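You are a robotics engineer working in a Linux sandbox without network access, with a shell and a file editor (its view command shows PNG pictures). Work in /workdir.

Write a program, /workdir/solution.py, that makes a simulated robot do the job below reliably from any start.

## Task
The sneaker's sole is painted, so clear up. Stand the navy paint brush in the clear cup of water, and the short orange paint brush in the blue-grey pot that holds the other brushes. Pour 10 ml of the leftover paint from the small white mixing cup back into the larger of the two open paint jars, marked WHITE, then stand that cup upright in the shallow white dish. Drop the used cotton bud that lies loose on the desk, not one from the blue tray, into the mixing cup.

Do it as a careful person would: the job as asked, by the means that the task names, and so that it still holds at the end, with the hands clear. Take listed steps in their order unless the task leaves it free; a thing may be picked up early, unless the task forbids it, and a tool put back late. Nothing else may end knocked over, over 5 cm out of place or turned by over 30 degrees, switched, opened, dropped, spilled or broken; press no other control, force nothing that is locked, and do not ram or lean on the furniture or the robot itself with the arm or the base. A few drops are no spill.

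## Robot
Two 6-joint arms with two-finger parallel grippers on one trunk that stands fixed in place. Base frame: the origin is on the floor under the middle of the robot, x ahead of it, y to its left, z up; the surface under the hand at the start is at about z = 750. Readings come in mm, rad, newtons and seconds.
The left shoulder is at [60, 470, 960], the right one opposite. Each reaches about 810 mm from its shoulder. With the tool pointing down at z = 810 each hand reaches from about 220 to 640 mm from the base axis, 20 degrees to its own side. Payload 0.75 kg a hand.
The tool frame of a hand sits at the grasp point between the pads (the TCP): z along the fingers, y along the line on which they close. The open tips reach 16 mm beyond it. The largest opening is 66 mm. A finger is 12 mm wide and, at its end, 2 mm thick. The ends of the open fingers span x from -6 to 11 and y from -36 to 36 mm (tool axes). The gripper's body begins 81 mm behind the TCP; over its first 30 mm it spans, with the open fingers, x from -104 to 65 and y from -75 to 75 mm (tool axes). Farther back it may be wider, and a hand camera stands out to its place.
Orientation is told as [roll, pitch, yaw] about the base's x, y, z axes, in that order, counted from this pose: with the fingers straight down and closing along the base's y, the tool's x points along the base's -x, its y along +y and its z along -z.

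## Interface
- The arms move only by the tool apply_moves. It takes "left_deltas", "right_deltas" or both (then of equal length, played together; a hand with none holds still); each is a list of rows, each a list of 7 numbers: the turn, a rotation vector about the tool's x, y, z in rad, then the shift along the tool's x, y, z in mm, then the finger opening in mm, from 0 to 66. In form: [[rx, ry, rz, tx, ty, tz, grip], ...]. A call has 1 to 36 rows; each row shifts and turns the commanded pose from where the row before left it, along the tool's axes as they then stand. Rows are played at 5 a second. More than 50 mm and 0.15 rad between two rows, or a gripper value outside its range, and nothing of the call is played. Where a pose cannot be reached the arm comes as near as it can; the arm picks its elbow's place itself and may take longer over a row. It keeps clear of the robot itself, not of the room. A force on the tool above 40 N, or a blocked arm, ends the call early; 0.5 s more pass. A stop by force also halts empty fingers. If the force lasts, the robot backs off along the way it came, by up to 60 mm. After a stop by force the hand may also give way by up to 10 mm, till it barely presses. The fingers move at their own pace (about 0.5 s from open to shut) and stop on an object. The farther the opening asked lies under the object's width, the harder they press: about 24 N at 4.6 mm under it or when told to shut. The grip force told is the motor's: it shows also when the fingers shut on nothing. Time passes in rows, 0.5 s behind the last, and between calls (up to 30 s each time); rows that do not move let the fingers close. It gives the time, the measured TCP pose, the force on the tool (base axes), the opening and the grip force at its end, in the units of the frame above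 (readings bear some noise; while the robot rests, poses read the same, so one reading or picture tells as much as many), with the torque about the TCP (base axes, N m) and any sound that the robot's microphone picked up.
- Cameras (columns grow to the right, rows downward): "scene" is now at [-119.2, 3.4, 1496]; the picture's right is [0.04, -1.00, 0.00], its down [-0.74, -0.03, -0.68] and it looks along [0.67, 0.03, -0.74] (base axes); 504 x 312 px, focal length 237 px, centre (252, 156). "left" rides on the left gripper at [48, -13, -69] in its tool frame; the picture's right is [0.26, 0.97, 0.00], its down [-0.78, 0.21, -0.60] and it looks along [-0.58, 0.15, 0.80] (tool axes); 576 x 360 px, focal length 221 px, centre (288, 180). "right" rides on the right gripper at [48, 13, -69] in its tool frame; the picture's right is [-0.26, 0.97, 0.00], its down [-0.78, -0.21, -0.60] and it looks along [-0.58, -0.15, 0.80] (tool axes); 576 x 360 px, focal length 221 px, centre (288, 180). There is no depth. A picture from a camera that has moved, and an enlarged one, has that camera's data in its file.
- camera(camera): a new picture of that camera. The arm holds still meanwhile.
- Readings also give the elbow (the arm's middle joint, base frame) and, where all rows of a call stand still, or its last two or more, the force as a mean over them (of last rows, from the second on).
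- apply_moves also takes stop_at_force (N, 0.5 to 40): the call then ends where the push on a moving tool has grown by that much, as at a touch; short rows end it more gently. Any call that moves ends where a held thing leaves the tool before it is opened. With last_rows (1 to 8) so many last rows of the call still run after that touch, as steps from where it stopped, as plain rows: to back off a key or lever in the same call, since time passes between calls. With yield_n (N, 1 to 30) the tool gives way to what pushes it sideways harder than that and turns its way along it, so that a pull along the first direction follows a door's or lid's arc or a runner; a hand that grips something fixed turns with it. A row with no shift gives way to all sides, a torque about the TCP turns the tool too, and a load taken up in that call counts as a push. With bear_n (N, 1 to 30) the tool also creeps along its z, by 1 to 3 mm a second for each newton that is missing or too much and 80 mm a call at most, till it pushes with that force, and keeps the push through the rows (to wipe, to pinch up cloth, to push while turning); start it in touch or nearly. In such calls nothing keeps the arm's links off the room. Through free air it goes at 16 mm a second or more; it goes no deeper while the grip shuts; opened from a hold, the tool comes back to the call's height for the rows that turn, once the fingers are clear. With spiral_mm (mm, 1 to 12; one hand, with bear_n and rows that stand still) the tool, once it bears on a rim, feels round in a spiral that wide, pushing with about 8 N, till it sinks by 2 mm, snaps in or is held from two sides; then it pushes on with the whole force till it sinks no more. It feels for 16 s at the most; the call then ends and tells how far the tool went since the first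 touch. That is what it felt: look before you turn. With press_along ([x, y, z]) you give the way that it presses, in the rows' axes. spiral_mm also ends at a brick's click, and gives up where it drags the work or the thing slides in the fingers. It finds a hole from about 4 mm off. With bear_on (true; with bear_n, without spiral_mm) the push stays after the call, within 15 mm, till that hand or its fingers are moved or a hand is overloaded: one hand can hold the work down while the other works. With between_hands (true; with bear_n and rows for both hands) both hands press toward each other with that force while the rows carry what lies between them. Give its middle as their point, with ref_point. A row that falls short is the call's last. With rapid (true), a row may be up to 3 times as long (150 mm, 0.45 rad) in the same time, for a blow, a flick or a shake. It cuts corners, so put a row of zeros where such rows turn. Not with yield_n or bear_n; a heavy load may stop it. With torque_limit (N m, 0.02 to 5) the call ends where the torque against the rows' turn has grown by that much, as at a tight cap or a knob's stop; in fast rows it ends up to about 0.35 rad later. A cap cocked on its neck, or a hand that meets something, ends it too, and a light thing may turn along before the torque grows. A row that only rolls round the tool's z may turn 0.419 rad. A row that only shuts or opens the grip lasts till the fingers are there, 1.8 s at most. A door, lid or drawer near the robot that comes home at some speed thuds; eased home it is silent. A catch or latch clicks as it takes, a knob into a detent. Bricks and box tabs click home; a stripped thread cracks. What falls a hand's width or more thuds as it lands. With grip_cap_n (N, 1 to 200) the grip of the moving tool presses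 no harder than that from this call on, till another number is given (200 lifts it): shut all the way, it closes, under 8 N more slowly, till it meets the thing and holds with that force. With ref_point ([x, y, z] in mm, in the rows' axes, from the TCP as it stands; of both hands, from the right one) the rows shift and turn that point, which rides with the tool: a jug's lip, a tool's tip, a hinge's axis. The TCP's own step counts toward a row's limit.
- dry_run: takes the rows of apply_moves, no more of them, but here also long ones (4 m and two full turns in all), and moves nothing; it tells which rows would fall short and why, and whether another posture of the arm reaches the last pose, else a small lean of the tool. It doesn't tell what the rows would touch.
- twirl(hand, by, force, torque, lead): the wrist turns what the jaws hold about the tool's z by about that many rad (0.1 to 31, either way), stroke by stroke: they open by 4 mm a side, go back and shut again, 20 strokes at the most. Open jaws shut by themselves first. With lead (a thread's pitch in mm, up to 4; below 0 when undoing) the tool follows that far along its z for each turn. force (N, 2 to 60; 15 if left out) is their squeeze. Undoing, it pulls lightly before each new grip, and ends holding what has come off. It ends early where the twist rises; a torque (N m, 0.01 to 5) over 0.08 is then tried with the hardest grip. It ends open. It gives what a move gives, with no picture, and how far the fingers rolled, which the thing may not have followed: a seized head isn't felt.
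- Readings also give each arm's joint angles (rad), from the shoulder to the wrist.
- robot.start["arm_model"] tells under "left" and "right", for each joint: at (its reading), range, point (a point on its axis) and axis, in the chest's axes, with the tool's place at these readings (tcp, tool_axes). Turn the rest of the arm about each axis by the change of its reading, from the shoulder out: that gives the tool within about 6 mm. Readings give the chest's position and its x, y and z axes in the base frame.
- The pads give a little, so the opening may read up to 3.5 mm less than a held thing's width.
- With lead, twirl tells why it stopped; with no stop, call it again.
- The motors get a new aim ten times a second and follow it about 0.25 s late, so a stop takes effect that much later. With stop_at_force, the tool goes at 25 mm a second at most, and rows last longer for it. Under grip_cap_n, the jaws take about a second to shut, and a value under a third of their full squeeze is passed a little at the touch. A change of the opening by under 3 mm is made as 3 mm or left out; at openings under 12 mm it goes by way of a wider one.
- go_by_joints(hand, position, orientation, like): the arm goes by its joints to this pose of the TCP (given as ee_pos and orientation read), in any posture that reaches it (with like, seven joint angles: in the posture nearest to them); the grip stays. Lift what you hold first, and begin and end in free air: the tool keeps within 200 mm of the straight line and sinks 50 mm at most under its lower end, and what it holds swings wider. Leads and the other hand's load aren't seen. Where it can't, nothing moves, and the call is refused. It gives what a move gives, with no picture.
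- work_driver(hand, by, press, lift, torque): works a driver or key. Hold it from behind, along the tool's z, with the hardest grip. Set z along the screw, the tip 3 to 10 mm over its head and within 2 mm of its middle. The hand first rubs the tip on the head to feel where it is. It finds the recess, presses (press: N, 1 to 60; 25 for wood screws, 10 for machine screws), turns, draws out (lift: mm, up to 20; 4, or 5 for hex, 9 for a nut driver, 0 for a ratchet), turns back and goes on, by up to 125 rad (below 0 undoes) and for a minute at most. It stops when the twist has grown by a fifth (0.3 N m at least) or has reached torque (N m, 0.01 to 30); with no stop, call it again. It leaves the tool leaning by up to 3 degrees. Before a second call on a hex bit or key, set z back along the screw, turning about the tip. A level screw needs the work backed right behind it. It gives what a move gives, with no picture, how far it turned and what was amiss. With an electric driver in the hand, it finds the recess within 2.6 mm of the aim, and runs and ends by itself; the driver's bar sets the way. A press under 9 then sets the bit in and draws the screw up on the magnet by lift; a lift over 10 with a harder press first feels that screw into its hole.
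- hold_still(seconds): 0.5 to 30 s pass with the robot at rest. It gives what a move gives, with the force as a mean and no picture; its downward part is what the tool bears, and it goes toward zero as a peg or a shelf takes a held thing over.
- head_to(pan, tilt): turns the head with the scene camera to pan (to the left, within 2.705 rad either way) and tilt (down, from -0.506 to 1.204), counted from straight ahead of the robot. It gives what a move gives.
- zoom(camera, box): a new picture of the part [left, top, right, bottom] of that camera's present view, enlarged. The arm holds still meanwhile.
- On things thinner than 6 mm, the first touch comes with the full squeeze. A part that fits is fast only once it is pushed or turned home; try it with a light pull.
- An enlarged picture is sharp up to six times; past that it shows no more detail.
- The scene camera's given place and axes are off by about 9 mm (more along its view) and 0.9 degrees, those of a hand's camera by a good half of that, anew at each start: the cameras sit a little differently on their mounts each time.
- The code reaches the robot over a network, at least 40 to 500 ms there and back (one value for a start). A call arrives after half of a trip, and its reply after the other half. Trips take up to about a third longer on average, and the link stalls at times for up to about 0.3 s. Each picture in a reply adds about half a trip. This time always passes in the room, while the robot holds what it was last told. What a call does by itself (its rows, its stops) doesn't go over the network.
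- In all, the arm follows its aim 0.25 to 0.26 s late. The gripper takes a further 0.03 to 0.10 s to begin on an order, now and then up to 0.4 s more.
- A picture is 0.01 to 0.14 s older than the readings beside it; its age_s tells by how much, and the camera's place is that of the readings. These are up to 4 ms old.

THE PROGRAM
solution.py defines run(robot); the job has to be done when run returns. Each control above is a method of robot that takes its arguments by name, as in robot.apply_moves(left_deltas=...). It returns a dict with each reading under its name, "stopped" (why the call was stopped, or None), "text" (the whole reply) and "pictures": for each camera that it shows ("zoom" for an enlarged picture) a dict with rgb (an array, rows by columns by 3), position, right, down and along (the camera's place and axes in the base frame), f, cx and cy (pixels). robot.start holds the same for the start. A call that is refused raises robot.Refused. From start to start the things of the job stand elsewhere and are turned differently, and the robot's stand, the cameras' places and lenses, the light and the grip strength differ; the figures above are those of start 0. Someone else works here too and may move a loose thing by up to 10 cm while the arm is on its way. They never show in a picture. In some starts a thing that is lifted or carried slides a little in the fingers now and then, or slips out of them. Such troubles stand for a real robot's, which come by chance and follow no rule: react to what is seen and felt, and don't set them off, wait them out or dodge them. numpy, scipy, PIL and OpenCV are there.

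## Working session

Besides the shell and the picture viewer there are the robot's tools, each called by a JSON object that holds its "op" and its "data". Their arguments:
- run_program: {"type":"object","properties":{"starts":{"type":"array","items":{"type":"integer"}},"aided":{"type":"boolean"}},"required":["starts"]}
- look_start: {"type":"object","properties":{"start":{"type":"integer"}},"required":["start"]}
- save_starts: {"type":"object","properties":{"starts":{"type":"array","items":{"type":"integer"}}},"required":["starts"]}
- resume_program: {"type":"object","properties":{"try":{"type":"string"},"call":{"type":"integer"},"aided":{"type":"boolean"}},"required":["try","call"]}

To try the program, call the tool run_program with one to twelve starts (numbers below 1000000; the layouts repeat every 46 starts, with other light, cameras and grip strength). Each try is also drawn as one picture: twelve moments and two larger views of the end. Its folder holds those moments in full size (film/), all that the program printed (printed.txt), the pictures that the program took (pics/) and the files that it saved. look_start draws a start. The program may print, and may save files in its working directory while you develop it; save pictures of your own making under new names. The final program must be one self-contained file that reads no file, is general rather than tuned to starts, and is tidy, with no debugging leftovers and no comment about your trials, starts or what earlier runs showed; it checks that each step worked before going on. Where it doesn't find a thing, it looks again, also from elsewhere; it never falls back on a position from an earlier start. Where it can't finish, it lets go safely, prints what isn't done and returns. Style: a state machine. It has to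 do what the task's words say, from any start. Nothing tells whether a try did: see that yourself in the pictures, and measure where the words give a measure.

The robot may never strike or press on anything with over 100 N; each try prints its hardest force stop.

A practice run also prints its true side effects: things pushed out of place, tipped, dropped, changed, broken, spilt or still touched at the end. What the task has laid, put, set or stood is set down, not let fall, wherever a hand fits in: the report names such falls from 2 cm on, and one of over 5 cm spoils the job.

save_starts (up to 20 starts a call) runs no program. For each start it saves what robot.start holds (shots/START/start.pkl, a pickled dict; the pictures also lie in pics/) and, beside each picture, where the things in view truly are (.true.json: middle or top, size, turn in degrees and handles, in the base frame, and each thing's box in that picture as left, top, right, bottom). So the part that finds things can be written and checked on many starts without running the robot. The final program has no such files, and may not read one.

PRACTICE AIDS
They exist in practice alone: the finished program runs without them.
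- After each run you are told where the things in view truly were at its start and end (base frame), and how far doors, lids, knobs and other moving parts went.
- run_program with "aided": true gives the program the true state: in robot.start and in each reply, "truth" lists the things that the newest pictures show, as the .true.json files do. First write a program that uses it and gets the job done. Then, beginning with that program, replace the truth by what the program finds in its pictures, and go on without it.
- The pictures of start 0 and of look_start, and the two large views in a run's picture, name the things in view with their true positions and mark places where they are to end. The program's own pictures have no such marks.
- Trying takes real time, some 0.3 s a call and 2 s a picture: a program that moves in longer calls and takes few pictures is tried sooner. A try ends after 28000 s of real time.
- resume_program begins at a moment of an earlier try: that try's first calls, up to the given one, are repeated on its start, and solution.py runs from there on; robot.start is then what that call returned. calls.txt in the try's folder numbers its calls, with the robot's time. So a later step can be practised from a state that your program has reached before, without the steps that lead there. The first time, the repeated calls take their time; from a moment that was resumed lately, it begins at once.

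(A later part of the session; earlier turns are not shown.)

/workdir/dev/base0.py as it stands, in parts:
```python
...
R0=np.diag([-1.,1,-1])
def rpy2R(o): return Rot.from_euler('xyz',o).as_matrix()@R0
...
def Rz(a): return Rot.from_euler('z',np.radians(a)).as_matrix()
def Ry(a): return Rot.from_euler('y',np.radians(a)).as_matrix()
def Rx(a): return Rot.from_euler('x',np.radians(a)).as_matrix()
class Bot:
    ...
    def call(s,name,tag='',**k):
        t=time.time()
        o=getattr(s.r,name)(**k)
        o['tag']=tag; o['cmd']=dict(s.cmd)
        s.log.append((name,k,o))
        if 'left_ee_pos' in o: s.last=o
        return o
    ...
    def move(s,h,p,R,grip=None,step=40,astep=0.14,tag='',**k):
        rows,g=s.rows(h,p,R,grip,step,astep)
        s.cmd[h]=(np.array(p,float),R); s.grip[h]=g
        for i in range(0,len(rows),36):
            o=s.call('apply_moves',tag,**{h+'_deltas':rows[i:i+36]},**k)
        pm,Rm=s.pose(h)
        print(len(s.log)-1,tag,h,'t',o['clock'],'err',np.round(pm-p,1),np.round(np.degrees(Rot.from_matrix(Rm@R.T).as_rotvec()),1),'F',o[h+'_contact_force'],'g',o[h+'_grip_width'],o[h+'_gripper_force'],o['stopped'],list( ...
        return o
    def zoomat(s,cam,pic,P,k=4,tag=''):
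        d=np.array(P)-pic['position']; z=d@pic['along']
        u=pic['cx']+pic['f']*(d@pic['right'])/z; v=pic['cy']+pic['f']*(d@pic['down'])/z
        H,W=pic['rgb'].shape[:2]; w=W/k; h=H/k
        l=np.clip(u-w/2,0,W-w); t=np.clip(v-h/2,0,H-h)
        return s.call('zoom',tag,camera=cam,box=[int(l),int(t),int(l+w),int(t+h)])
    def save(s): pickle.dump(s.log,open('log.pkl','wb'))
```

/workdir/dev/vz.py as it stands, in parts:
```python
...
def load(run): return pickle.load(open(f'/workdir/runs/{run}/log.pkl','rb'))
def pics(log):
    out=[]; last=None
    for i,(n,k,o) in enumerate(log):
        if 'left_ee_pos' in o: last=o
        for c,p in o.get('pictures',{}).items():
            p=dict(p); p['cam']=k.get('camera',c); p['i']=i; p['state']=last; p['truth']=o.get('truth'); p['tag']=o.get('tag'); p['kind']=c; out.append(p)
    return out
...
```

View /workdir/tmp/a.png

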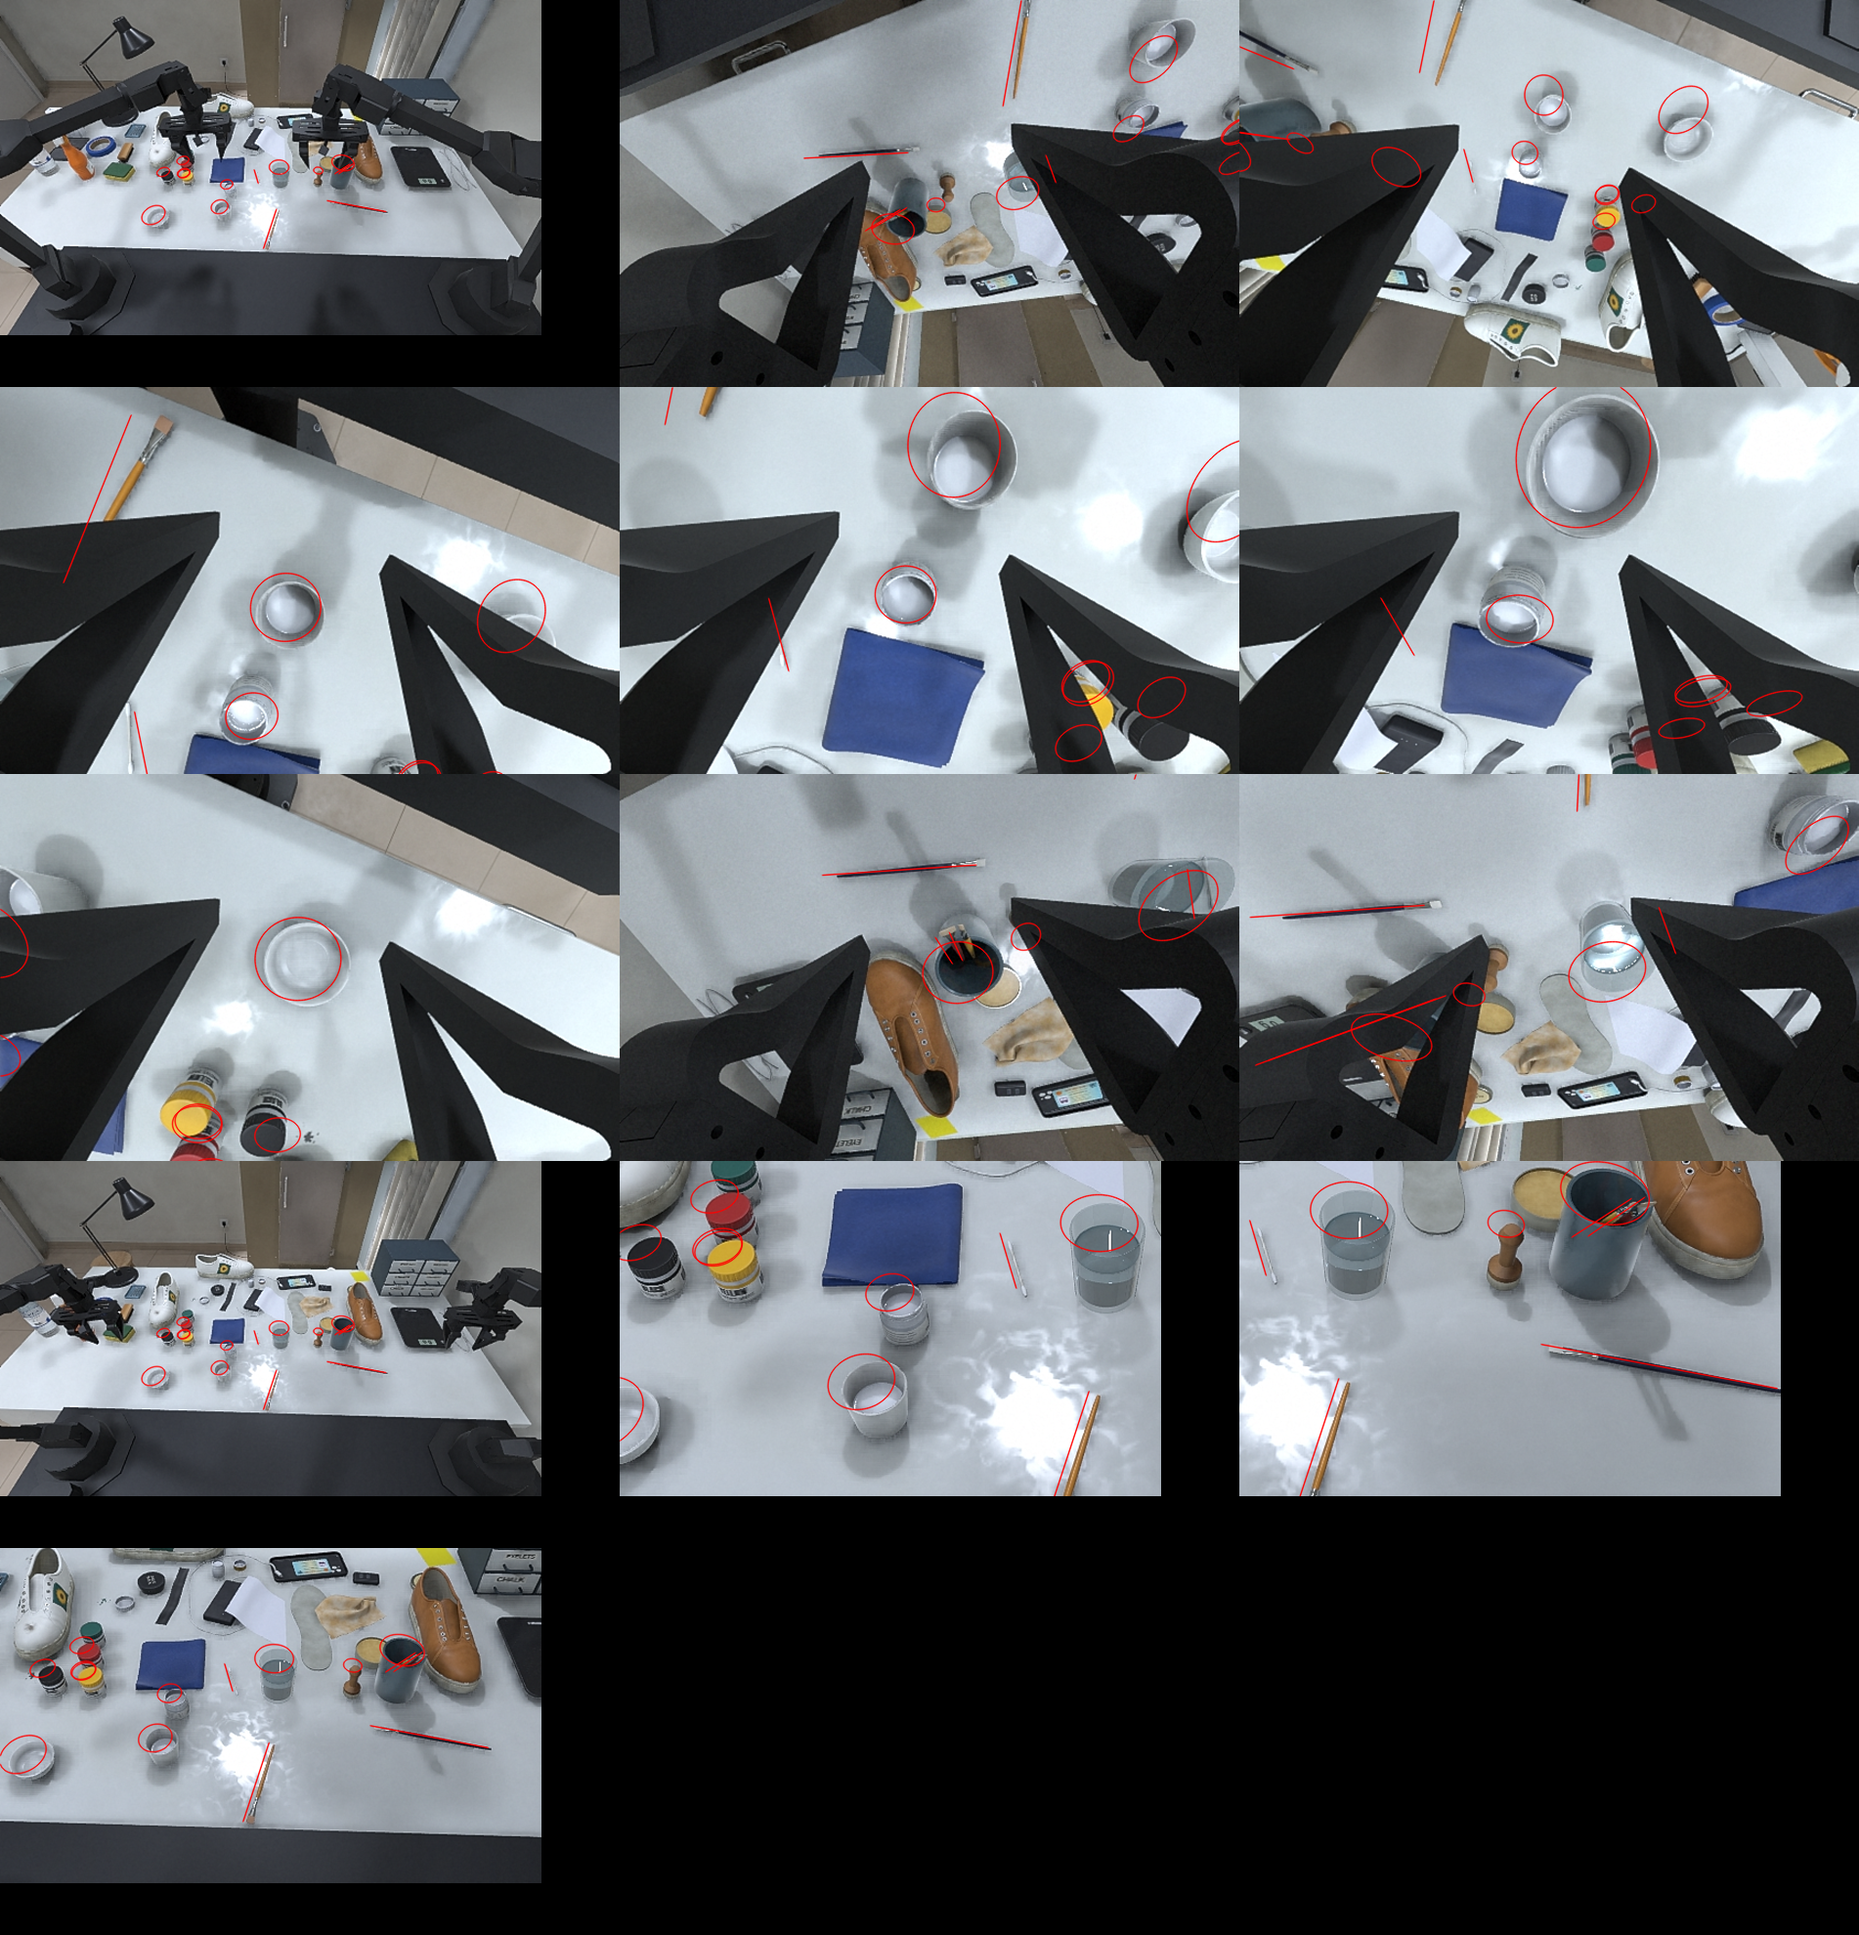

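```bash
cd /workdir; cat > dev/kin0.py <<'E'
SH={'left':np.array([60,470,960.]),'right':np.array([60,-470,960.])}
SG={'left':-1.,'right':1.}
L1=np.hypot(300,60); A1=np.arctan2(60,300); L2=300.; L3=199.8
def rz(a): c,s=np.cos(a),np.sin(a); return np.array([[c,-s,0],[s,c,0],[0,0,1.]])
def ry(a): c,s=np.cos(a),np.sin(a); return np.array([[c,0,s],[0,1.,0],[-s,0,c]])
def fk(h,q):
    q1,q2,_,q4,q5,q6,q7=q; s=SG[h]
    R=rz(s*q1)@ry(q2); p=SH[h]+R@[60,0,300]
    R=R@ry(q4); p=p+R@[0,0,L2]
    R=R@rz(s*q5)@ry(q6)@rz(s*q7)
    return p+R@[0,0,L3],R
def ik(h,p,R):
    s=SG[h]; w=np.array(p)-L3*R[:,2]-SH[h]; d=np.linalg.norm(w)
    if d>L1+L2-3 or d<120: return None
    az=np.arctan2(w[1],w[0]); r=np.hypot(w[0],w[1]); e=np.arctan2(r,w[2])
    a=np.arccos((L1**2+d*d-L2**2)/(2*L1*d)); b=np.arccos((L2**2+d*d-L1**2)/(2*L2*d))
    q2=e-a-A1; q4=e+b-q2
    M=(rz(az)@ry(q2+q4)).T@R
    q6=np.arccos(np.clip(M[2,2],-1,1)); q5=np.arctan2(M[1,2],M[0,2]); q7=np.arctan2(M[2,1],-M[2,0])
    return np.array([s*az,q2,0,q4,s*q5,q6,s*q7])
E
cat > tmp/t.py <<'E'
import sys; sys.path.insert(0,'dev')
from vz import *
exec(open('dev/base0.py').read()); exec(open('dev/kin0.py').read())
L=load('003_start0')
np.set_printoptions(precision=3,suppress=True)
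for n,k,o in L:
    if 'left_ee_pos' in o:
        for h in('left','right'):
            q=o[h+'_joint angles']; p,R=fk(h,q); Rm=rpy2R(o[h+'_orientation'])
            print(h,p-o[h+'_ee_pos'],Rot.from_matrix(R@Rm.T).as_rotvec(),ik(h,o[h+'_ee_pos'],Rm)-q, np.degrees(np.array(q)-ik(h,*o['cmd'][h])) if 'cmd' in o else '')
for p in pics(L):
    if p['cam']!='scene':
        o=p['state'];h=p['cam'];Rm=rpy2R(o[h+'_orientation'])
        print(h,Rm.T@(p['position']-o[h+'_ee_pos']),Rm.T@p['right'],Rm.T@p['down'],Rm.T@p['along'],p['f'],p['cx'],p['cy'])
for s in range(30):
    d=pickle.load(open(f'shots/{s}/start.pkl','rb'))
    r=[]
    for h in('left','right'):
        p=d['pictures'][h];Rm=rpy2R(d[h+'_orientation'])
        r+= [Rm.T@(p['position']-d[h+'_ee_pos']),Rm.T@p['along'],p['f']]
    print(s,*r,d['pictures']['scene']['position'],d['pictures']['scene']['f'],d['head pan, tilt'],d['left_ee_pos'],d['right_ee_pos'],d['chest position'])
E
python3 tmp/t.py
```

```text
left [-0.011 -0.328  0.16 ] [-0.001  0.002 -0.001] [ 0.    -0.001  0.     0.002 -0.002 -0.001  0.001] 
right [ 0.311 -0.025 -0.032] [-0.001  0.001 -0.001] [ 0.001 -0.002  0.     0.002 -0.001 -0.002 -0.   ] 
left [ 0.297 -0.304 -0.036] [-0.001  0.    -0.002] [-0.    -0.001  0.     0.002  0.    -0.001  0.002] [ 0.086 -0.738  0.    -0.582 -0.286  0.36   0.153]
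right [ 0.07   0.169 -0.131] [ 0.     0.003 -0.001] [ 0.001 -0.002  0.     0.002 -0.003 -0.002 -0.   ] [-0.054  0.087  0.    -0.122  0.151  0.106  0.011]
left [-0.02  -0.492 -0.707] [-0.001  0.    -0.002] [-0.001 -0.002  0.     0.001 -0.001  0.001  0.001] [ 0.306 -1.17   0.     1.701  0.295 -0.198 -0.063]
right [ 0.07   0.169 -0.231] [ 0.     0.003 -0.001] [ 0.001 -0.002  0.     0.002 -0.003 -0.001 -0.   ] [-0.054  0.087  0.    -0.122  0.151  0.106  0.011]
left [ 0.301 -0.179  0.018] [-0.001 -0.    -0.   ] [ 0.    -0.     0.     0.001 -0.001  0.001  0.001] [-0.177  1.822  0.    -0.427  0.688  0.519 -0.693]
right [0.215 0.423 0.255] [ 0.002 -0.    -0.001] [ 0.    -0.001  0.     0.002 -0.001  0.001 -0.   ] [-0.054  0.087  0.    -0.236  0.151  0.106  0.011]
left [-0.003  0.186 -0.306] [ 0.     0.003 -0.003] [ 0.    -0.003  0.     0.002  0.001 -0.002  0.002] [ 0.785  1.434  0.    -0.232  0.92  -0.882  0.068]
right [0.215 0.423 0.155] [ 0.002 -0.    -0.001] [ 0.    -0.001  0.     0.001 -0.001  0.001 -0.   ] [-0.054  0.087  0.    -0.236  0.151  0.106  0.011]
left [ 0.408 -0.256  0.133] [-0.    -0.001 -0.003] [-0.001 -0.001  0.     0.002  0.    -0.     0.002] [ 0.613  1.205  0.    -0.117  0.92  -0.767 -0.046]
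right [ 0.128  0.262 -0.683] [0.    0.002 0.001] [ 0.    -0.002  0.     0.001 -0.001 -0.     0.001] [-0.03  -0.76   0.     0.827  0.401  0.05  -0.057]
left [ 0.08  -0.393  0.101] [ 0.     0.002 -0.003] [-0.002 -0.002  0.     0.002  0.    -0.003  0.001] [ 0.613  1.205  0.    -0.06   0.92  -0.652 -0.046]
right [-0.203  0.163 -0.569] [-0.001  0.002  0.002] [-0.    -0.002  0.     0.002 -0.001 -0.002  0.002] [-0.109 -0.937  0.     1.174  0.516 -0.271 -0.109]
left [ 0.468 -0.151  0.054] [ 0.     0.001 -0.002] [-0.001 -0.003  0.     0.002  0.    -0.001  0.001] [-0.115  1.127  0.     0.367  0.917  0.019 -0.172]
right [-0.386  0.601  0.115] [ 0.    -0.001  0.   ] [-0.001 -0.001  0.     0.002  0.    -0.001 -0.001] [ 0.005 -0.707  0.     0.658  0.401 -0.156  0.12 ]
left [ 0.244 -0.332 -0.093] [ 0.     0.001 -0.002] [-0.002 -0.002  0.     0.001  0.    -0.001  0.   ] [-0.286  1.012  0.     0.253  0.917  0.019 -0.286]
right [ 0.658 -0.042  0.348] [-0.001 -0.002  0.001] [-0.    -0.     0.     0.001  0.001  0.001  0.001] [ 0.688  1.585  0.    -0.206  0.974 -1.013  0.516]
right [ 49.02   12.306 -69.182] [-0.256  0.967  0.001] [-0.777 -0.205 -0.596] [-0.576 -0.153  0.803] 220.8 288.0 180.0
left [ 47.354 -12.863 -70.783] [0.256 0.967 0.001] [-0.776  0.206 -0.596] [-0.576  0.152  0.803] 220.8 288.0 180.0
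left [ 47.427 -13.028 -70.219] [ 0.256  0.967 -0.   ] [-0.777  0.205 -0.595] [-0.575  0.152  0.804] 220.8 288.0 180.0
left [ 47.232 -13.126 -69.869] [ 0.256  0.967 -0.   ] [-0.777  0.206 -0.594] [-0.574  0.152  0.804] 662.4 357.0 123.0
left [ 47.393 -12.84  -70.716] [0.256 0.967 0.001] [-0.774  0.205 -0.599] [-0.579  0.152  0.801] 220.8 288.0 180.0
left [ 47.111 -12.839 -70.821] [0.255 0.967 0.002] [-0.773  0.205 -0.6  ] [-0.58   0.152  0.8  ] 662.4 354.0 165.0
left [ 47.111 -12.939 -70.821] [0.255 0.967 0.002] [-0.773  0.205 -0.6  ] [-0.58   0.152  0.8  ] 662.4 708.0 24.0
left [ 47.943 -12.666 -70.414] [0.256 0.967 0.002] [-0.774  0.206 -0.599] [-0.579  0.152  0.801] 220.8 288.0 180.0
left [ 48.137 -12.37  -70.203] [0.256 0.967 0.001] [-0.773  0.205 -0.6  ] [-0.58   0.153  0.8  ] 883.2 388.0 112.0
left [ 47.919 -12.443 -71.071] [0.256 0.967 0.   ] [-0.777  0.206 -0.595] [-0.575  0.153  0.804] 220.8 288.0 180.0
left [ 48.142 -12.244 -71.098] [ 0.257  0.967 -0.   ] [-0.777  0.206 -0.594] [-0.575  0.153  0.804] 552.0 315.5 207.5
right [ 48.467  11.944 -68.848] [-0.256  0.967 -0.   ] [-0.776 -0.206 -0.596] [-0.576 -0.153  0.803] 220.8 288.0 180.0
right [ 48.449  11.944 -68.75 ] [-0.256  0.967 -0.   ] [-0.777 -0.206 -0.595] [-0.576 -0.152  0.803] 552.0 225.5 175.0
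right [ 48.368  11.944 -68.866] [-0.256  0.967 -0.001] [-0.777 -0.206 -0.595] [-0.576 -0.152  0.803] 441.6 348.0 360.0
right [ 48.971  13.086 -68.966] [-0.255  0.967  0.001] [-0.775 -0.204 -0.597] [-0.577 -0.153  0.802] 220.8 288.0 180.0
right [ 48.771  13.286 -68.866] [-0.256  0.967  0.   ] [-0.775 -0.205 -0.598] [-0.578 -0.153  0.802] 662.4 147.0 222.0
0 [ 47.354 -12.863 -70.783] [-0.576  0.152  0.803] 220.8 [ 49.02   12.306 -69.182] [-0.576 -0.153  0.803] 220.8 [-119.2    3.4 1496. ] 237.1 [0.038, 0.829] [303.3, 183.7, 1076.6] [274.7, -93.4, 1084.9] [0.1, 0.1, 959.9]
1 [ 47.507 -12.651 -70.332] [-0.578  0.153  0.802] 220.8 [ 48.276  11.917 -68.993] [-0.577 -0.153  0.802] 220.8 [-128.5   -9.  1484.7] 250.3 [-0.113, 0.965] [342.6, 91.6, 1033.5] [319.6, -152.9, 1061.5] [-0.0, 0.0, 960.2]
2 [ 48.166 -12.352 -70.318] [-0.577  0.151  0.802] 220.8 [ 46.946  12.616 -69.156] [-0.578 -0.153  0.802] 220.8 [-136.8    4.1 1476. ] 206.7 [0.059, 1.082] [340.6, 98.6, 1034.2] [366.7, -200.6, 1035.4] [0.0, 0.1, 960.1]
3 [ 48.107 -13.162 -70.391] [-0.578  0.153  0.802] 220.8 [ 47.756  13.504 -69.106] [-0.578 -0.153  0.801] 220.8 [-137.3  -23.1 1478.9] 194.8 [-0.319, 1.042] [318.6, 155.1, 1035.2] [275.2, -92.3, 1094.4] [0.1, -0.0, 960.1]
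4 [ 47.81  -12.218 -70.611] [-0.578  0.154  0.802] 220.8 [ 47.186  12.276 -69.385] [-0.578 -0.152  0.802] 220.8 [-119.1  -31.7 1505.5] 191.7 [-0.347, 0.726] [339.7, 99.2, 1034.2] [305.1, -180.0, 1079.5] [0.0, -0.0, 960.0]
5 [ 47.47  -12.387 -70.797] [-0.578  0.154  0.801] 220.8 [ 48.282  11.582 -68.771] [-0.579 -0.151  0.802] 220.8 [-131.1   17.2 1483.4] 195.7 [0.222, 0.983] [294.9, 197.1, 1124.3] [279.5, -78.6, 1085.6] [0.1, -0.0, 960.2]
6 [ 44.841 -12.09  -66.599] [-0.576  0.154  0.803] 220.8 [ 48.385  12.969 -69.324] [-0.577 -0.151  0.803] 220.8 [-126.     2.4 1487.1] 238.0 [0.03, 0.935] [311.8, 168.9, 1080.7] [336.7, -109.1, 1034.2] [0.0, -0.1, 960.0]
7 [ 47.591 -12.359 -70.122] [-0.576  0.152  0.803] 220.8 [ 47.944  11.756 -68.821] [-0.577 -0.153  0.803] 220.8 [-134.8    4.9 1477.8] 207.0 [0.068, 1.056] [348.0, 69.0, 1033.9] [302.4, -185.0, 1121.5] [0.0, -0.1, 959.9]
8 [ 48.052 -12.455 -70.515] [-0.577  0.151  0.803] 220.8 [ 47.184  12.255 -69.034] [-0.577 -0.154  0.802] 220.8 [-127.6  -16.6 1487.2] 217.4 [-0.206, 0.935] [286.2, 50.6, 1093.6] [359.6, -267.9, 1036.7] [-0.1, 0.1, 959.8]
9 [ 47.866 -13.248 -70.631] [-0.576  0.153  0.803] 220.8 [ 48.828  13.417 -68.563] [-0.576 -0.153  0.803] 220.8 [-137.7  -28.8 1480.4] 231.6 [-0.393, 1.019] [288.9, 27.4, 1071.9] [397.3, -315.1, 1093.4] [-0.0, 0.1, 959.8]
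10 [ 47.881 -12.404 -70.452] [-0.576  0.154  0.803] 220.8 [ 48.115  12.822 -68.261] [-0.577 -0.151  0.803] 220.8 [-127.3  -38.2 1496.9] 186.4 [-0.447, 0.82] [352.6, 32.0, 1032.8] [342.5, -240.7, 1075.1] [-0.1, 0.1, 960.1]
11 [ 47.509 -12.56  -70.491] [-0.577  0.152  0.802] 220.8 [ 48.245  11.81  -69.081] [-0.576 -0.154  0.803] 220.8 [-117.1   -0.8 1499.2] 256.6 [-0.009, 0.794] [319.5, 152.6, 1035.6] [268.2, -110.4, 1083.2] [0.1, -0.0, 960.1]
12 [ 47.826 -12.21  -70.44 ] [-0.577  0.153  0.803] 220.8 [ 47.396  12.212 -68.863] [-0.578 -0.154  0.802] 220.8 [-122.1  -15.4 1493.8] 191.0 [-0.18, 0.855] [289.5, 19.8, 1059.9] [345.0, -236.9, 1071.2] [0.1, 0.1, 960.1]
13 [ 47.442 -12.441 -70.624] [-0.576  0.153  0.803] 220.8 [ 48.046  11.616 -69.144] [-0.576 -0.152  0.803] 220.8 [-144.7  -36.5 1477.8] 201.3 [-0.531, 1.058] [289.6, 12.7, 1069.1] [326.9, -261.2, 1119.8] [-0.0, -0.1, 960.0]
14 [ 47.953 -13.065 -70.582] [-0.577  0.151  0.803] 220.8 [ 47.78   13.769 -69.584] [-0.577 -0.155  0.802] 220.8 [-124.1   25.2 1494.4] 187.2 [0.295, 0.85] [317.5, 158.1, 1076.4] [267.1, -113.4, 1079.1] [-0.1, 0.0, 959.9]
15 [ 47.155 -12.747 -70.67 ] [-0.577  0.153  0.802] 220.8 [ 48.832  11.929 -68.867] [-0.577 -0.151  0.803] 220.8 [-121.1    6.5 1493.5] 187.1 [0.075, 0.859] [277.6, 84.5, 1099.6] [311.2, -169.4, 1074.6] [0.1, -0.2, 960.0]
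16 [ 47.969 -12.29  -70.592] [-0.577  0.153  0.803] 220.8 [ 47.045  12.379 -69.08 ] [-0.577 -0.153  0.802] 220.8 [-135.9    8.8 1477.1] 254.1 [0.122, 1.065] [331.7, 124.3, 1034.6] [365.3, -204.5, 1035.5] [0.0, -0.0, 960.1]
17 [ 47.805 -13.404 -70.168] [-0.575  0.154  0.804] 220.8 [ 48.395  13.336 -69.118] [-0.576 -0.153  0.803] 220.8 [-119.5    4.9 1495.8] 237.5 [0.056, 0.833] [367.4, 199.7, 1035.5] [343.1, -86.7, 1034.0] [-0.1, -0.0, 959.9]
18 [ 47.268 -12.858 -70.689] [-0.577  0.153  0.802] 220.8 [ 48.385  12.278 -69.176] [-0.577 -0.153  0.802] 220.8 [-132.8  -10.7 1480.4] 204.2 [-0.145, 1.021] [314.6, 162.9, 1075.5] [320.1, -151.8, 1035.0] [0.1, -0.1, 960.0]
19 [ 48.108 -13.02  -70.517] [-0.578  0.153  0.802] 220.8 [ 47.753  13.601 -68.85 ] [-0.577 -0.153  0.802] 220.8 [-133.6    4.6 1478.9] 213.6 [0.061, 1.04] [314.4, 163.2, 1035.1] [341.0, -94.5, 1033.8] [-0.1, 0.2, 959.8]
20 [ 48.669 -12.39  -70.688] [-0.578  0.152  0.802] 220.8 [ 46.996  13.332 -69.231] [-0.577 -0.154  0.802] 220.8 [-124.2    7.  1489.5] 259.2 [0.084, 0.906] [317.0, 158.5, 1035.2] [331.6, -123.8, 1034.0] [-0.0, 0.1, 959.9]
21 [ 48.341 -12.616 -70.606] [-0.576  0.153  0.803] 220.8 [ 46.999  13.385 -69.42 ] [-0.576 -0.153  0.803] 220.8 [-144.4  -30.4 1475.3] 199.8 [-0.452, 1.091] [346.3, 76.1, 1034.1] [379.7, -294.6, 1035.5] [-0.1, -0.0, 959.9]
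22 [ 47.304 -12.554 -70.033] [-0.578  0.153  0.801] 220.8 [ 47.753  12.255 -68.982] [-0.578 -0.152  0.802] 220.8 [-135.5   -0.7 1468.5] 195.6 [-0.01, 1.107] [352.0, 42.4, 1033.0] [359.7, -273.2, 1070.8] [0.0, 0.1, 960.1]
23 [ 47.823 -12.125 -70.552] [-0.578  0.152  0.802] 220.8 [ 46.976  11.817 -68.997] [-0.576 -0.154  0.803] 220.8 [-125.6   -4.2 1487.6] 239.6 [-0.052, 0.929] [280.4, 76.3, 1072.8] [323.8, -143.2, 1035.4] [-0.0, 0.1, 960.1]
24 [ 47.466 -13.19  -70.505] [-0.578  0.154  0.802] 220.8 [ 48.519  12.874 -69.177] [-0.576 -0.152  0.803] 220.8 [-128.2    3.1 1484.6] 232.2 [0.04, 0.967] [342.7, 90.2, 1034.6] [299.5, -189.4, 1100.0] [-0.1, 0.0, 960.0]
25 [ 48.139 -12.343 -70.38 ] [-0.576  0.153  0.803] 220.8 [ 47.094  13.065 -69.041] [-0.576 -0.154  0.803] 220.8 [-131.1   26.6 1486.3] 193.8 [0.337, 0.946] [361.8, 309.3, 1114.3] [347.4, -69.7, 1033.4] [-0.0, 0.3, 959.9]
26 [ 47.593 -12.167 -70.381] [-0.578  0.152  0.802] 220.8 [ 47.208  11.889 -68.913] [-0.578 -0.153  0.801] 220.8 [-128.4    5.  1484.4] 203.5 [0.063, 0.97] [315.8, 161.3, 1091.5] [341.3, -92.7, 1034.2] [-0.0, -0.1, 960.1]
27 [ 47.825 -12.662 -70.379] [-0.576  0.153  0.803] 220.8 [ 47.057  13.033 -69.22 ] [-0.577 -0.153  0.802] 220.8 [-121.1   -5.5 1493.5] 230.2 [-0.065, 0.86] [282.6, 214.6, 1151.0] [348.9, -60.8, 1033.8] [0.0, 0.2, 960.0]
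28 [ 48.353 -13.064 -70.68 ] [-0.576  0.154  0.803] 220.8 [ 47.758  13.571 -69.392] [-0.576 -0.152  0.803] 220.8 [-121.7  -25.3 1497.7] 203.5 [-0.29, 0.812] [260.6, 127.0, 1103.6] [332.7, -121.1, 1034.8] [0.0, -0.0, 960.1]
29 [ 47.665 -13.009 -70.457] [-0.577  0.154  0.802] 220.8 [ 48.493  12.909 -69.15 ] [-0.577 -0.153  0.803] 220.8 [-126.2   19.5 1489.5] 190.0 [0.237, 0.906] [288.1, 33.1, 1060.8] [310.8, -169.4, 1085.5] [0.1, -0.1, 959.9]
```

```bash
cd /workdir; cat > dev/e2.py <<'E'
def run(robot):
    b=Bot(robot)
    rng=np.random.default_rng(1)
    try:
        T={t['name']:np.array(t['centre']) for t in robot.start['truth']}
        b.move('right',[300,-470,1050],R0)
        for h,n in(('left',36),('right',22)):
            c=(T['mixing cup']+T['white paint jar']+T['white paint dish'])/3 if h=='left' else (T['navy paint brush']+T['short orange paint brush']+T['brush pot'])/3
            k=0; prev=0
            while k<n:
                yaw=np.clip(prev+rng.uniform(-80,80),-150,150)
                R=Rz(yaw)@Ry(rng.uniform(-15,55))@Rx(rng.uniform(-15,15))@R0
                al=R@np.array([-0.35,0.15*(1 if h=='left' else -1),0.92])
                z=rng.uniform(880,1030) if h=='left' else rng.uniform(1000,1080)
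                p=c+np.r_[rng.uniform(-40,40,2),0]; p=p-al*(p[2]-z)/al[2]; p[2]=z
                q=ik(h,p,R)
                if q is None or q[1]>1.15 or q[3]<0.3 or q[3]>2.7 or abs(q[4])>1.4 or not .45<q[5]<2.1 or abs(q[6])>2.7 or p[0]<240: continue
                p0,Rc=b.cmd[h]; ok=True; rv=Rot.from_matrix(Rc.T@R).as_rotvec()
                for t in np.linspace(0,1,12):
                    qq=ik(h,p0+(p-p0)*t,Rc@Rot.from_rotvec(rv*t).as_matrix())
                    if qq is None or abs(qq[6])>2.9 or not .35<qq[5]<2.15: ok=False
                if not ok: continue
                prev=yaw; k+=1
                b.move(h,p,R,tag='cal'); b.call('hold_still',seconds=0.5); b.call('camera',camera=h)
                if k%6==0:
                    b.move(h,p+[0,0,30],R@Rot.from_rotvec([.1,.1,.1]).as_matrix(),tag='up'); b.move(h,p,R,tag='back'); b.call('hold_still',seconds=0.5); b.call('camera',camera=h)
            b.move(h,b.cmd[h][0]*[1,1,0]+[0,0,1060],b.cmd[h][1]); b.move(h,b.cmd[h][0],R0)
            b.move(h,[300,470*(1 if h=='left' else -1),1050],R0)
            if h=='left': b.move('right',[330,-250,1060],R0)
        pic=b.call('camera',camera='scene')['pictures']['scene']
        for P in([350,330,760],[500,330,760],[350,60,760],[500,60,760],[350,-220,760],[500,-220,760]): b.zoomat('scene',pic,P,4)
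    finally:
        b.save()
E
cat dev/base0.py dev/kin0.py dev/e2.py > solution.py
```

```text
(no output)
```

{"op": "run_program", "data": {"starts": [0,17], "aided": true}}

```text
start 0: the program ran to its end; ended at 222 s after 225 calls; force stops 0; side effects: none; picture: runs/004_start0/film.png
truly, at the start (base frame, mm): navy paint brush middle [391.0, -273.0, 753.0], turned 79.0 degrees; rinsing cup middle [490.0, -2.0, 793.0], turned -123.0 degrees; short orange paint brush middle [296.0, 21.0, 753.0], turned 166.0 degrees; brush pot middle [505.0, -225.0, 800.0], turned 180.0 degrees; mixing cup middle [343.0, 189.0, 773.0], turned 171.0 degrees; white paint jar middle [439.0, 181.0, 771.0], turned 26.0 degrees; white paint dish middle [314.0, 403.0, 764.0], turned 56.0 degrees; cotton bud middle [514.0, 84.0, 752.0], turned -163.0 degrees; red paint brush middle [485.0, -232.0, 838.0], turned 179.0 degrees; yellow paint brush middle [484.0, -219.0, 837.0], turned -178.0 degrees; wax dauber middle [492.0, -142.0, 785.0], turned -180.0 degrees; yellow jar cap middle [484.0, 346.0, 789.0], turned -90.0 degrees; yellow paint jar middle [484.0, 346.0, 771.0], turned -90.0 degrees; folded cleaning cloth middle [555.0, 210.0, 753.0], its own corners [[617.0, 280.0, 751.0], [610.0, 281.0, 753.0], [611.0, 277.0, 754.0], [615.0, 273.0, 756.0]], 27% lying open; black jar cap middle [486.0, 422.0, 789.0], turned -90.0 degrees; red jar cap middle [547.0, 366.0, 789.0], turned -90.0 degrees
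truly, at the end (base frame, mm): navy paint brush middle [391.0, -273.0, 753.0], turned 79.0 degrees; rinsing cup middle [490.0, -2.0, 793.0], turned -123.0 degrees; short orange paint brush middle [296.0, 21.0, 753.0], turned 166.0 degrees; brush pot middle [505.0, -225.0, 800.0], turned 180.0 degrees; mixing cup middle [343.0, 189.0, 773.0], turned 171.0 degrees; white paint jar middle [439.0, 181.0, 771.0], turned 26.0 degrees; white paint dish middle [314.0, 403.0, 764.0], turned 56.0 degrees; cotton bud middle [514.0, 84.0, 752.0], turned -163.0 degrees; black jar cap middle [486.0, 422.0, 789.0], turned -90.0 degrees; yellow jar cap middle [484.0, 346.0, 789.0], turned -90.0 degrees; black paint jar middle [486.0, 422.0, 771.0], turned -90.0 degrees; yellow paint jar middle [484.0, 346.0, 771.0], turned -90.0 degrees; red paint brush middle [485.0, -232.0, 838.0], turned 179.0 degrees; red jar cap middle [547.0, 366.0, 789.0], turned -90.0 degrees; kitchen scale tare button middle [504.0, -605.0, 769.0], slid to -0.0 (shut 0.0, open 2.0); yellow paint brush middle [484.0, -219.0, 837.0], turned -178.0 degrees
truly, parts that move: right desk drawer slides from 0 (shut) to 220 (open) mm: 0 at the start, 0 to 0 on the way, 0 at the end; middle desk drawer slides from 0 (shut) to 220 (open) mm: 0 at the start, 0 to 0 on the way, 0 at the end; kitchen scale tare button slides from 0 (shut) to 2 (open) mm: -0 at the start, -0 to -0 on the way, -0 at the end
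None []
156 up right t 161.7 err [-1.  -2.4  0. ] [ 0.4 -0.3  0.3] F [-15.2, -7.9, -6.5] g 66.0 0.0 None []
157 back right t 162.6 err [ 2.8 -0.5 -8.5] [-0.2  1.7 -0.5] F [17.7, 10.4, 3.6] g 66.0 0.1 None []
160 cal right t 165.7 err [-0.9 -3.7  1.9] [ 0.5 -0.1 -0.7] F [-7.7, -17.5, -9.4] g 66.0 0.1 None []
163 cal right t 169.2 err [-1.1 -1.   0.6] [0.4 0.  0.1] F [-28.2, -4.2, -10.4] g 66.0 0.2 None []
166 cal right t 172.5 err [ 3.5 -0.2 -7.9] [0.2 1.5 0.1] F [19.8, 8.8, 5.9] g 66.0 0.0 None []
169 cal right t 175.2 err [-4.1 -2.2  0.9] [ 0.4  0.1 -0.3] F [-18.8, -2.6, -7.6] g 66.0 0.1 None []
172 cal right t 177.3 err [  1.8  -0.9 -12.7] [ 0.5  2.2 -0.1] F [2.0, 1.7, -8.1] g 66.0 0.1 None []
175 cal right t 180.2 err [-1.3 -2.   4.9] [ 0.6  0.2 -0.2] F [-14.5, -18.2, -9.0] g 66.0 0.0 None []
178 up right t 182.3 err [-1.6 -2.3  1.4] [ 0.3 -0.2  0.3] F [-16.3, -17.1, -11.2] g 66.0 0.1 None []
179 back right t 183.2 err [ 1.3  0.2 -1.1] [ 0.1  0.8 -0.5] F [10.5, 12.2, 6.4] g 66.0 0.1 None []
182 cal right t 185.6 err [ 0.2  3.1 -9.5] [-0.4  1.2  0.4] F [13.4, 14.3, 4.7] g 66.0 0.0 None []
185 cal right t 188.3 err [-1.  -2.6  0.9] [ 0.2 -0.3 -0.5] F [-21.7, -16.0, -11.0] g 66.0 0.0 None []
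188 cal right t 191.0 err [  2.4   1.8 -11.6] [-0.4  1.5  0.2] F [18.6, 14.9, 4.6] g 66.0 0.0 None []
191 cal right t 193.6 err [-0.1  3.3 -6. ] [0.  1.  0.6] F [15.8, 3.4, 3.7] g 66.0 0.2 None []
194 cal right t 196.5 err [ 0.1 -4.   2.4] [ 0.8  0.1 -0.5] F [-23.5, -10.9, -12.2] g 66.0 0.1 None []
197 cal right t 199.6 err [ 5.9 -0.2 -3.1] [0.5 1.2 0.6] F [15.1, -2.0, 3.7] g 66.0 0.1 None []
200 up right t 201.7 err [-1.2 -2.1 -1.8] [0.2 0.2 0.3] F [-8.7, 3.7, -6.6] g 66.0 0.1 None []
201 back right t 202.8 err [ 4.9 -3.  -1.6] [ 1.4  1.2 -0.3] F [15.3, -4.1, 3.1] g 66.0 0.1 None []
204 cal right t 205.1 err [-4.3 -2.7  1. ] [ 0.6  0.5 -0.4] F [-15.0, 1.9, -3.7] g 66.0 0.2 None []
207 cal right t 207.6 err [  0.3  -4.7 -14.4] [ 0.1  2.4 -0.1] F [-0.3, -0.9, -8.1] g 66.0 0.0 None []
210 cal right t 211.5 err [ 0.7 -2.   3.5] [ 0.5  0.3 -0.5] F [-21.9, -23.7, -9.0] g 66.0 0.0 None []
213 cal right t 214.6 err [  1.5   1.7 -11.3] [-0.4  1.4  0.8] F [19.0, 10.3, 7.4] g 66.0 0.0 None []
216  right t 216.5 err [ 2.1  0.1 -8.5] [-0.2  1.5  0.2] F [19.8, 9.6, 6.8] g 66.0 0.1 None []
217  right t 219.1 err [-1.8 -0.8  1.8] [ 0.6  0.3 -0.4] F [-19.5, -14.2, -10.9] g 66.0 0.0 None []
218  right t 221.2 err [ 1.9 -1.1 -0.9] [ 0.8  0.4 -0. ] F [12.9, -0.1, 4.7] g 66.0 0.0 None []

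start 17: the program ran to its end; ended at 267 s after 225 calls; force stops 0; side effects: none; picture: runs/004_start17/film.png
truly, at the start (base frame, mm): navy paint brush middle [258.0, -220.0, 753.0], turned 93.0 degrees; rinsing cup middle [497.0, 6.0, 793.0], turned -78.0 degrees; short orange paint brush middle [369.0, -42.0, 753.0], turned -156.0 degrees; brush pot middle [505.0, -225.0, 800.0], turned 180.0 degrees; mixing cup middle [371.0, 89.0, 773.0], turned -83.0 degrees; white paint jar middle [445.0, 173.0, 771.0], turned 53.0 degrees; white paint dish middle [373.0, 328.0, 764.0], turned 97.0 degrees; cotton bud middle [499.0, 78.0, 752.0], turned 10.0 degrees; yellow paint brush middle [484.0, -219.0, 837.0], turned -178.0 degrees; wax dauber middle [492.0, -142.0, 785.0], turned -180.0 degrees; yellow jar cap middle [484.0, 346.0, 789.0], turned -90.0 degrees; yellow paint jar middle [484.0, 346.0, 771.0], turned -90.0 degrees; folded cleaning cloth middle [555.0, 210.0, 753.0], its own corners [[617.0, 280.0, 751.0], [610.0, 281.0, 753.0], [611.0, 277.0, 754.0], [615.0, 273.0, 756.0]], 27% lying open; red jar cap middle [547.0, 366.0, 789.0], turned -90.0 degrees; black jar cap middle [486.0, 422.0, 789.0], turned -90.0 degrees; red paint jar middle [547.0, 366.0, 771.0], turned -90.0 degrees
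truly, at the end (base frame, mm): navy paint brush middle [258.0, -220.0, 753.0], turned 93.0 degrees; rinsing cup middle [497.0, 6.0, 793.0], turned -78.0 degrees; short orange paint brush middle [369.0, -42.0, 753.0], turned -156.0 degrees; brush pot middle [505.0, -225.0, 800.0], turned 180.0 degrees; mixing cup middle [371.0, 89.0, 773.0], turned -83.0 degrees; white paint jar middle [445.0, 173.0, 771.0], turned 53.0 degrees; white paint dish middle [373.0, 328.0, 764.0], turned 97.0 degrees; cotton bud middle [499.0, 78.0, 752.0], turned 10.0 degrees; black jar cap middle [486.0, 422.0, 789.0], turned -90.0 degrees; black paint jar middle [486.0, 422.0, 771.0], turned -90.0 degrees; yellow jar cap middle [484.0, 346.0, 789.0], turned -90.0 degrees; yellow paint jar middle [484.0, 346.0, 771.0], turned -90.0 degrees; red jar cap middle [547.0, 366.0, 789.0], turned -90.0 degrees; red paint jar middle [547.0, 366.0, 771.0], turned -90.0 degrees; sponge middle [520.0, 630.0, 766.0]; red paint brush middle [485.0, -232.0, 838.0], turned 179.0 degrees
truly, parts that move: kitchen scale tare button slides from 0 (shut) to 2 (open) mm: -0 at the start, -0 to -0 on the way, -0 at the end; middle desk drawer slides from 0 (shut) to 220 (open) mm: 0 at the start, 0 to 0 on the way, 0 at the end
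0.1 None []
156 up right t 192.8 err [-2.8 -1.4  0.9] [ 0.2 -0.4 -0.1] F [-18.9, -0.5, -8.9] g 66.1 0.1 None []
157 back right t 193.9 err [ 3.2 -1.7 -7.9] [0.7 1.7 0. ] F [21.5, 2.3, 5.2] g 66.1 0.1 None []
160 cal right t 198.0 err [-1.6 -2.4  3.9] [ 0.7  0.1 -0.4] F [-7.8, -21.6, -11.3] g 66.1 0.1 None []
163 cal right t 201.9 err [-1.7 -0.9  0.5] [-0.1  0.2  0.4] F [-6.2, -4.2, -1.8] g 66.1 0.0 None []
166 cal right t 204.9 err [ 2.9  1.1 -7.5] [-0.1  1.1  0.2] F [18.3, 7.2, 5.5] g 66.1 0.2 None []
169 cal right t 208.2 err [-0.8 -2.6  4.8] [ 0.7  0.1 -0.4] F [-12.7, -16.0, -8.6] g 66.1 0.0 None []
172 cal right t 211.0 err [-1.   3.4 -6.7] [-0.8  1.   0.3] F [12.2, 14.5, 4.9] g 66.1 0.0 None []
175 cal right t 214.3 err [-2.2 -1.6  4. ] [ 0.3 -0.5 -0.4] F [-19.6, -15.0, -10.1] g 66.1 0.0 None []
178 up right t 217.0 err [-0.9 -1.2  3.7] [ 0.4 -0.7  0. ] F [-23.9, -17.0, -15.9] g 66.1 0.1 None []
179 back right t 218.2 err [  3.    1.2 -12.1] [-0.8  1.5 -0.2] F [24.4, 19.0, 9.4] g 66.1 0.1 None []
182 cal right t 221.5 err [ 2.   1.2 -9. ] [-0.3  1.1  0.2] F [17.4, 14.3, 4.3] g 66.1 0.1 None []
185 cal right t 224.6 err [ 2.8  1.8 -5.1] [0.1 0.7 0.2] F [14.8, 3.4, 1.8] g 66.1 0.0 None []
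188 cal right t 228.0 err [-1.4 -2.2  4.1] [ 0.9 -0.1 -0.6] F [-22.8, -10.9, -11.8] g 66.1 0.1 None []
191 cal right t 231.7 err [ 0.1  1.  -2.1] [0.7 0.7 0.6] F [13.9, -1.6, 4.2] g 66.1 0.0 None []
194 cal right t 234.6 err [-4.5 -1.4  2.3] [ 0.6 -0.1 -0.7] F [-14.4, 0.4, -4.5] g 66.1 0.0 None []
197 cal right t 238.0 err [ 0.6  0.5 -0.1] [ 1.   0.7 -0.2] F [10.2, 3.1, 5.7] g 66.1 0.0 None []
200 up right t 240.7 err [-1.8 -0.4 -8.5] [ 0.1  1.  -0.1] F [2.0, 3.9, -9.4] g 66.1 0.1 None []
201 back right t 242.0 err [-2.8 -1.2  6. ] [ 0.9 -0.8 -0.1] F [-1.3, -3.6, 7.3] g 66.1 0.0 None []
204 cal right t 245.1 err [-2.8 -3.   2.3] [ 0.9 -0.2 -0.5] F [-9.3, -8.0, -6.9] g 66.1 0.0 None []
207 cal right t 249.0 err [-3.2  1.6  2.6] [ 0.7 -0.  -0.7] F [-17.0, -1.4, -3.0] g 66.1 0.0 None []
210 cal right t 253.6 err [-1.1 -0.2  4. ] [ 0.6 -0.1 -0.7] F [-15.6, -24.3, -9.4] g 66.1 0.1 None []
213 cal right t 257.3 err [  2.3   0.3 -11.4] [-0.7  1.3  0.6] F [22.0, 10.7, 7.0] g 66.1 0.2 None []
216  right t 259.8 err [ 2.4  1.2 -9.8] [-0.3  1.3  0.1] F [23.5, 10.9, 7.4] g 66.1 0.1 None []
217  right t 261.9 err [  2.2   1.3 -10.5] [-0.1  1.3 -0.3] F [16.2, 11.6, 4.2] g 66.1 0.1 None []
218  right t 264.2 err [ 2.1  1.8 -2.9] [ 0.9  0.3 -0. ] F [13.3, 0.7, 3.9] g 66.1 0.2 None []
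```

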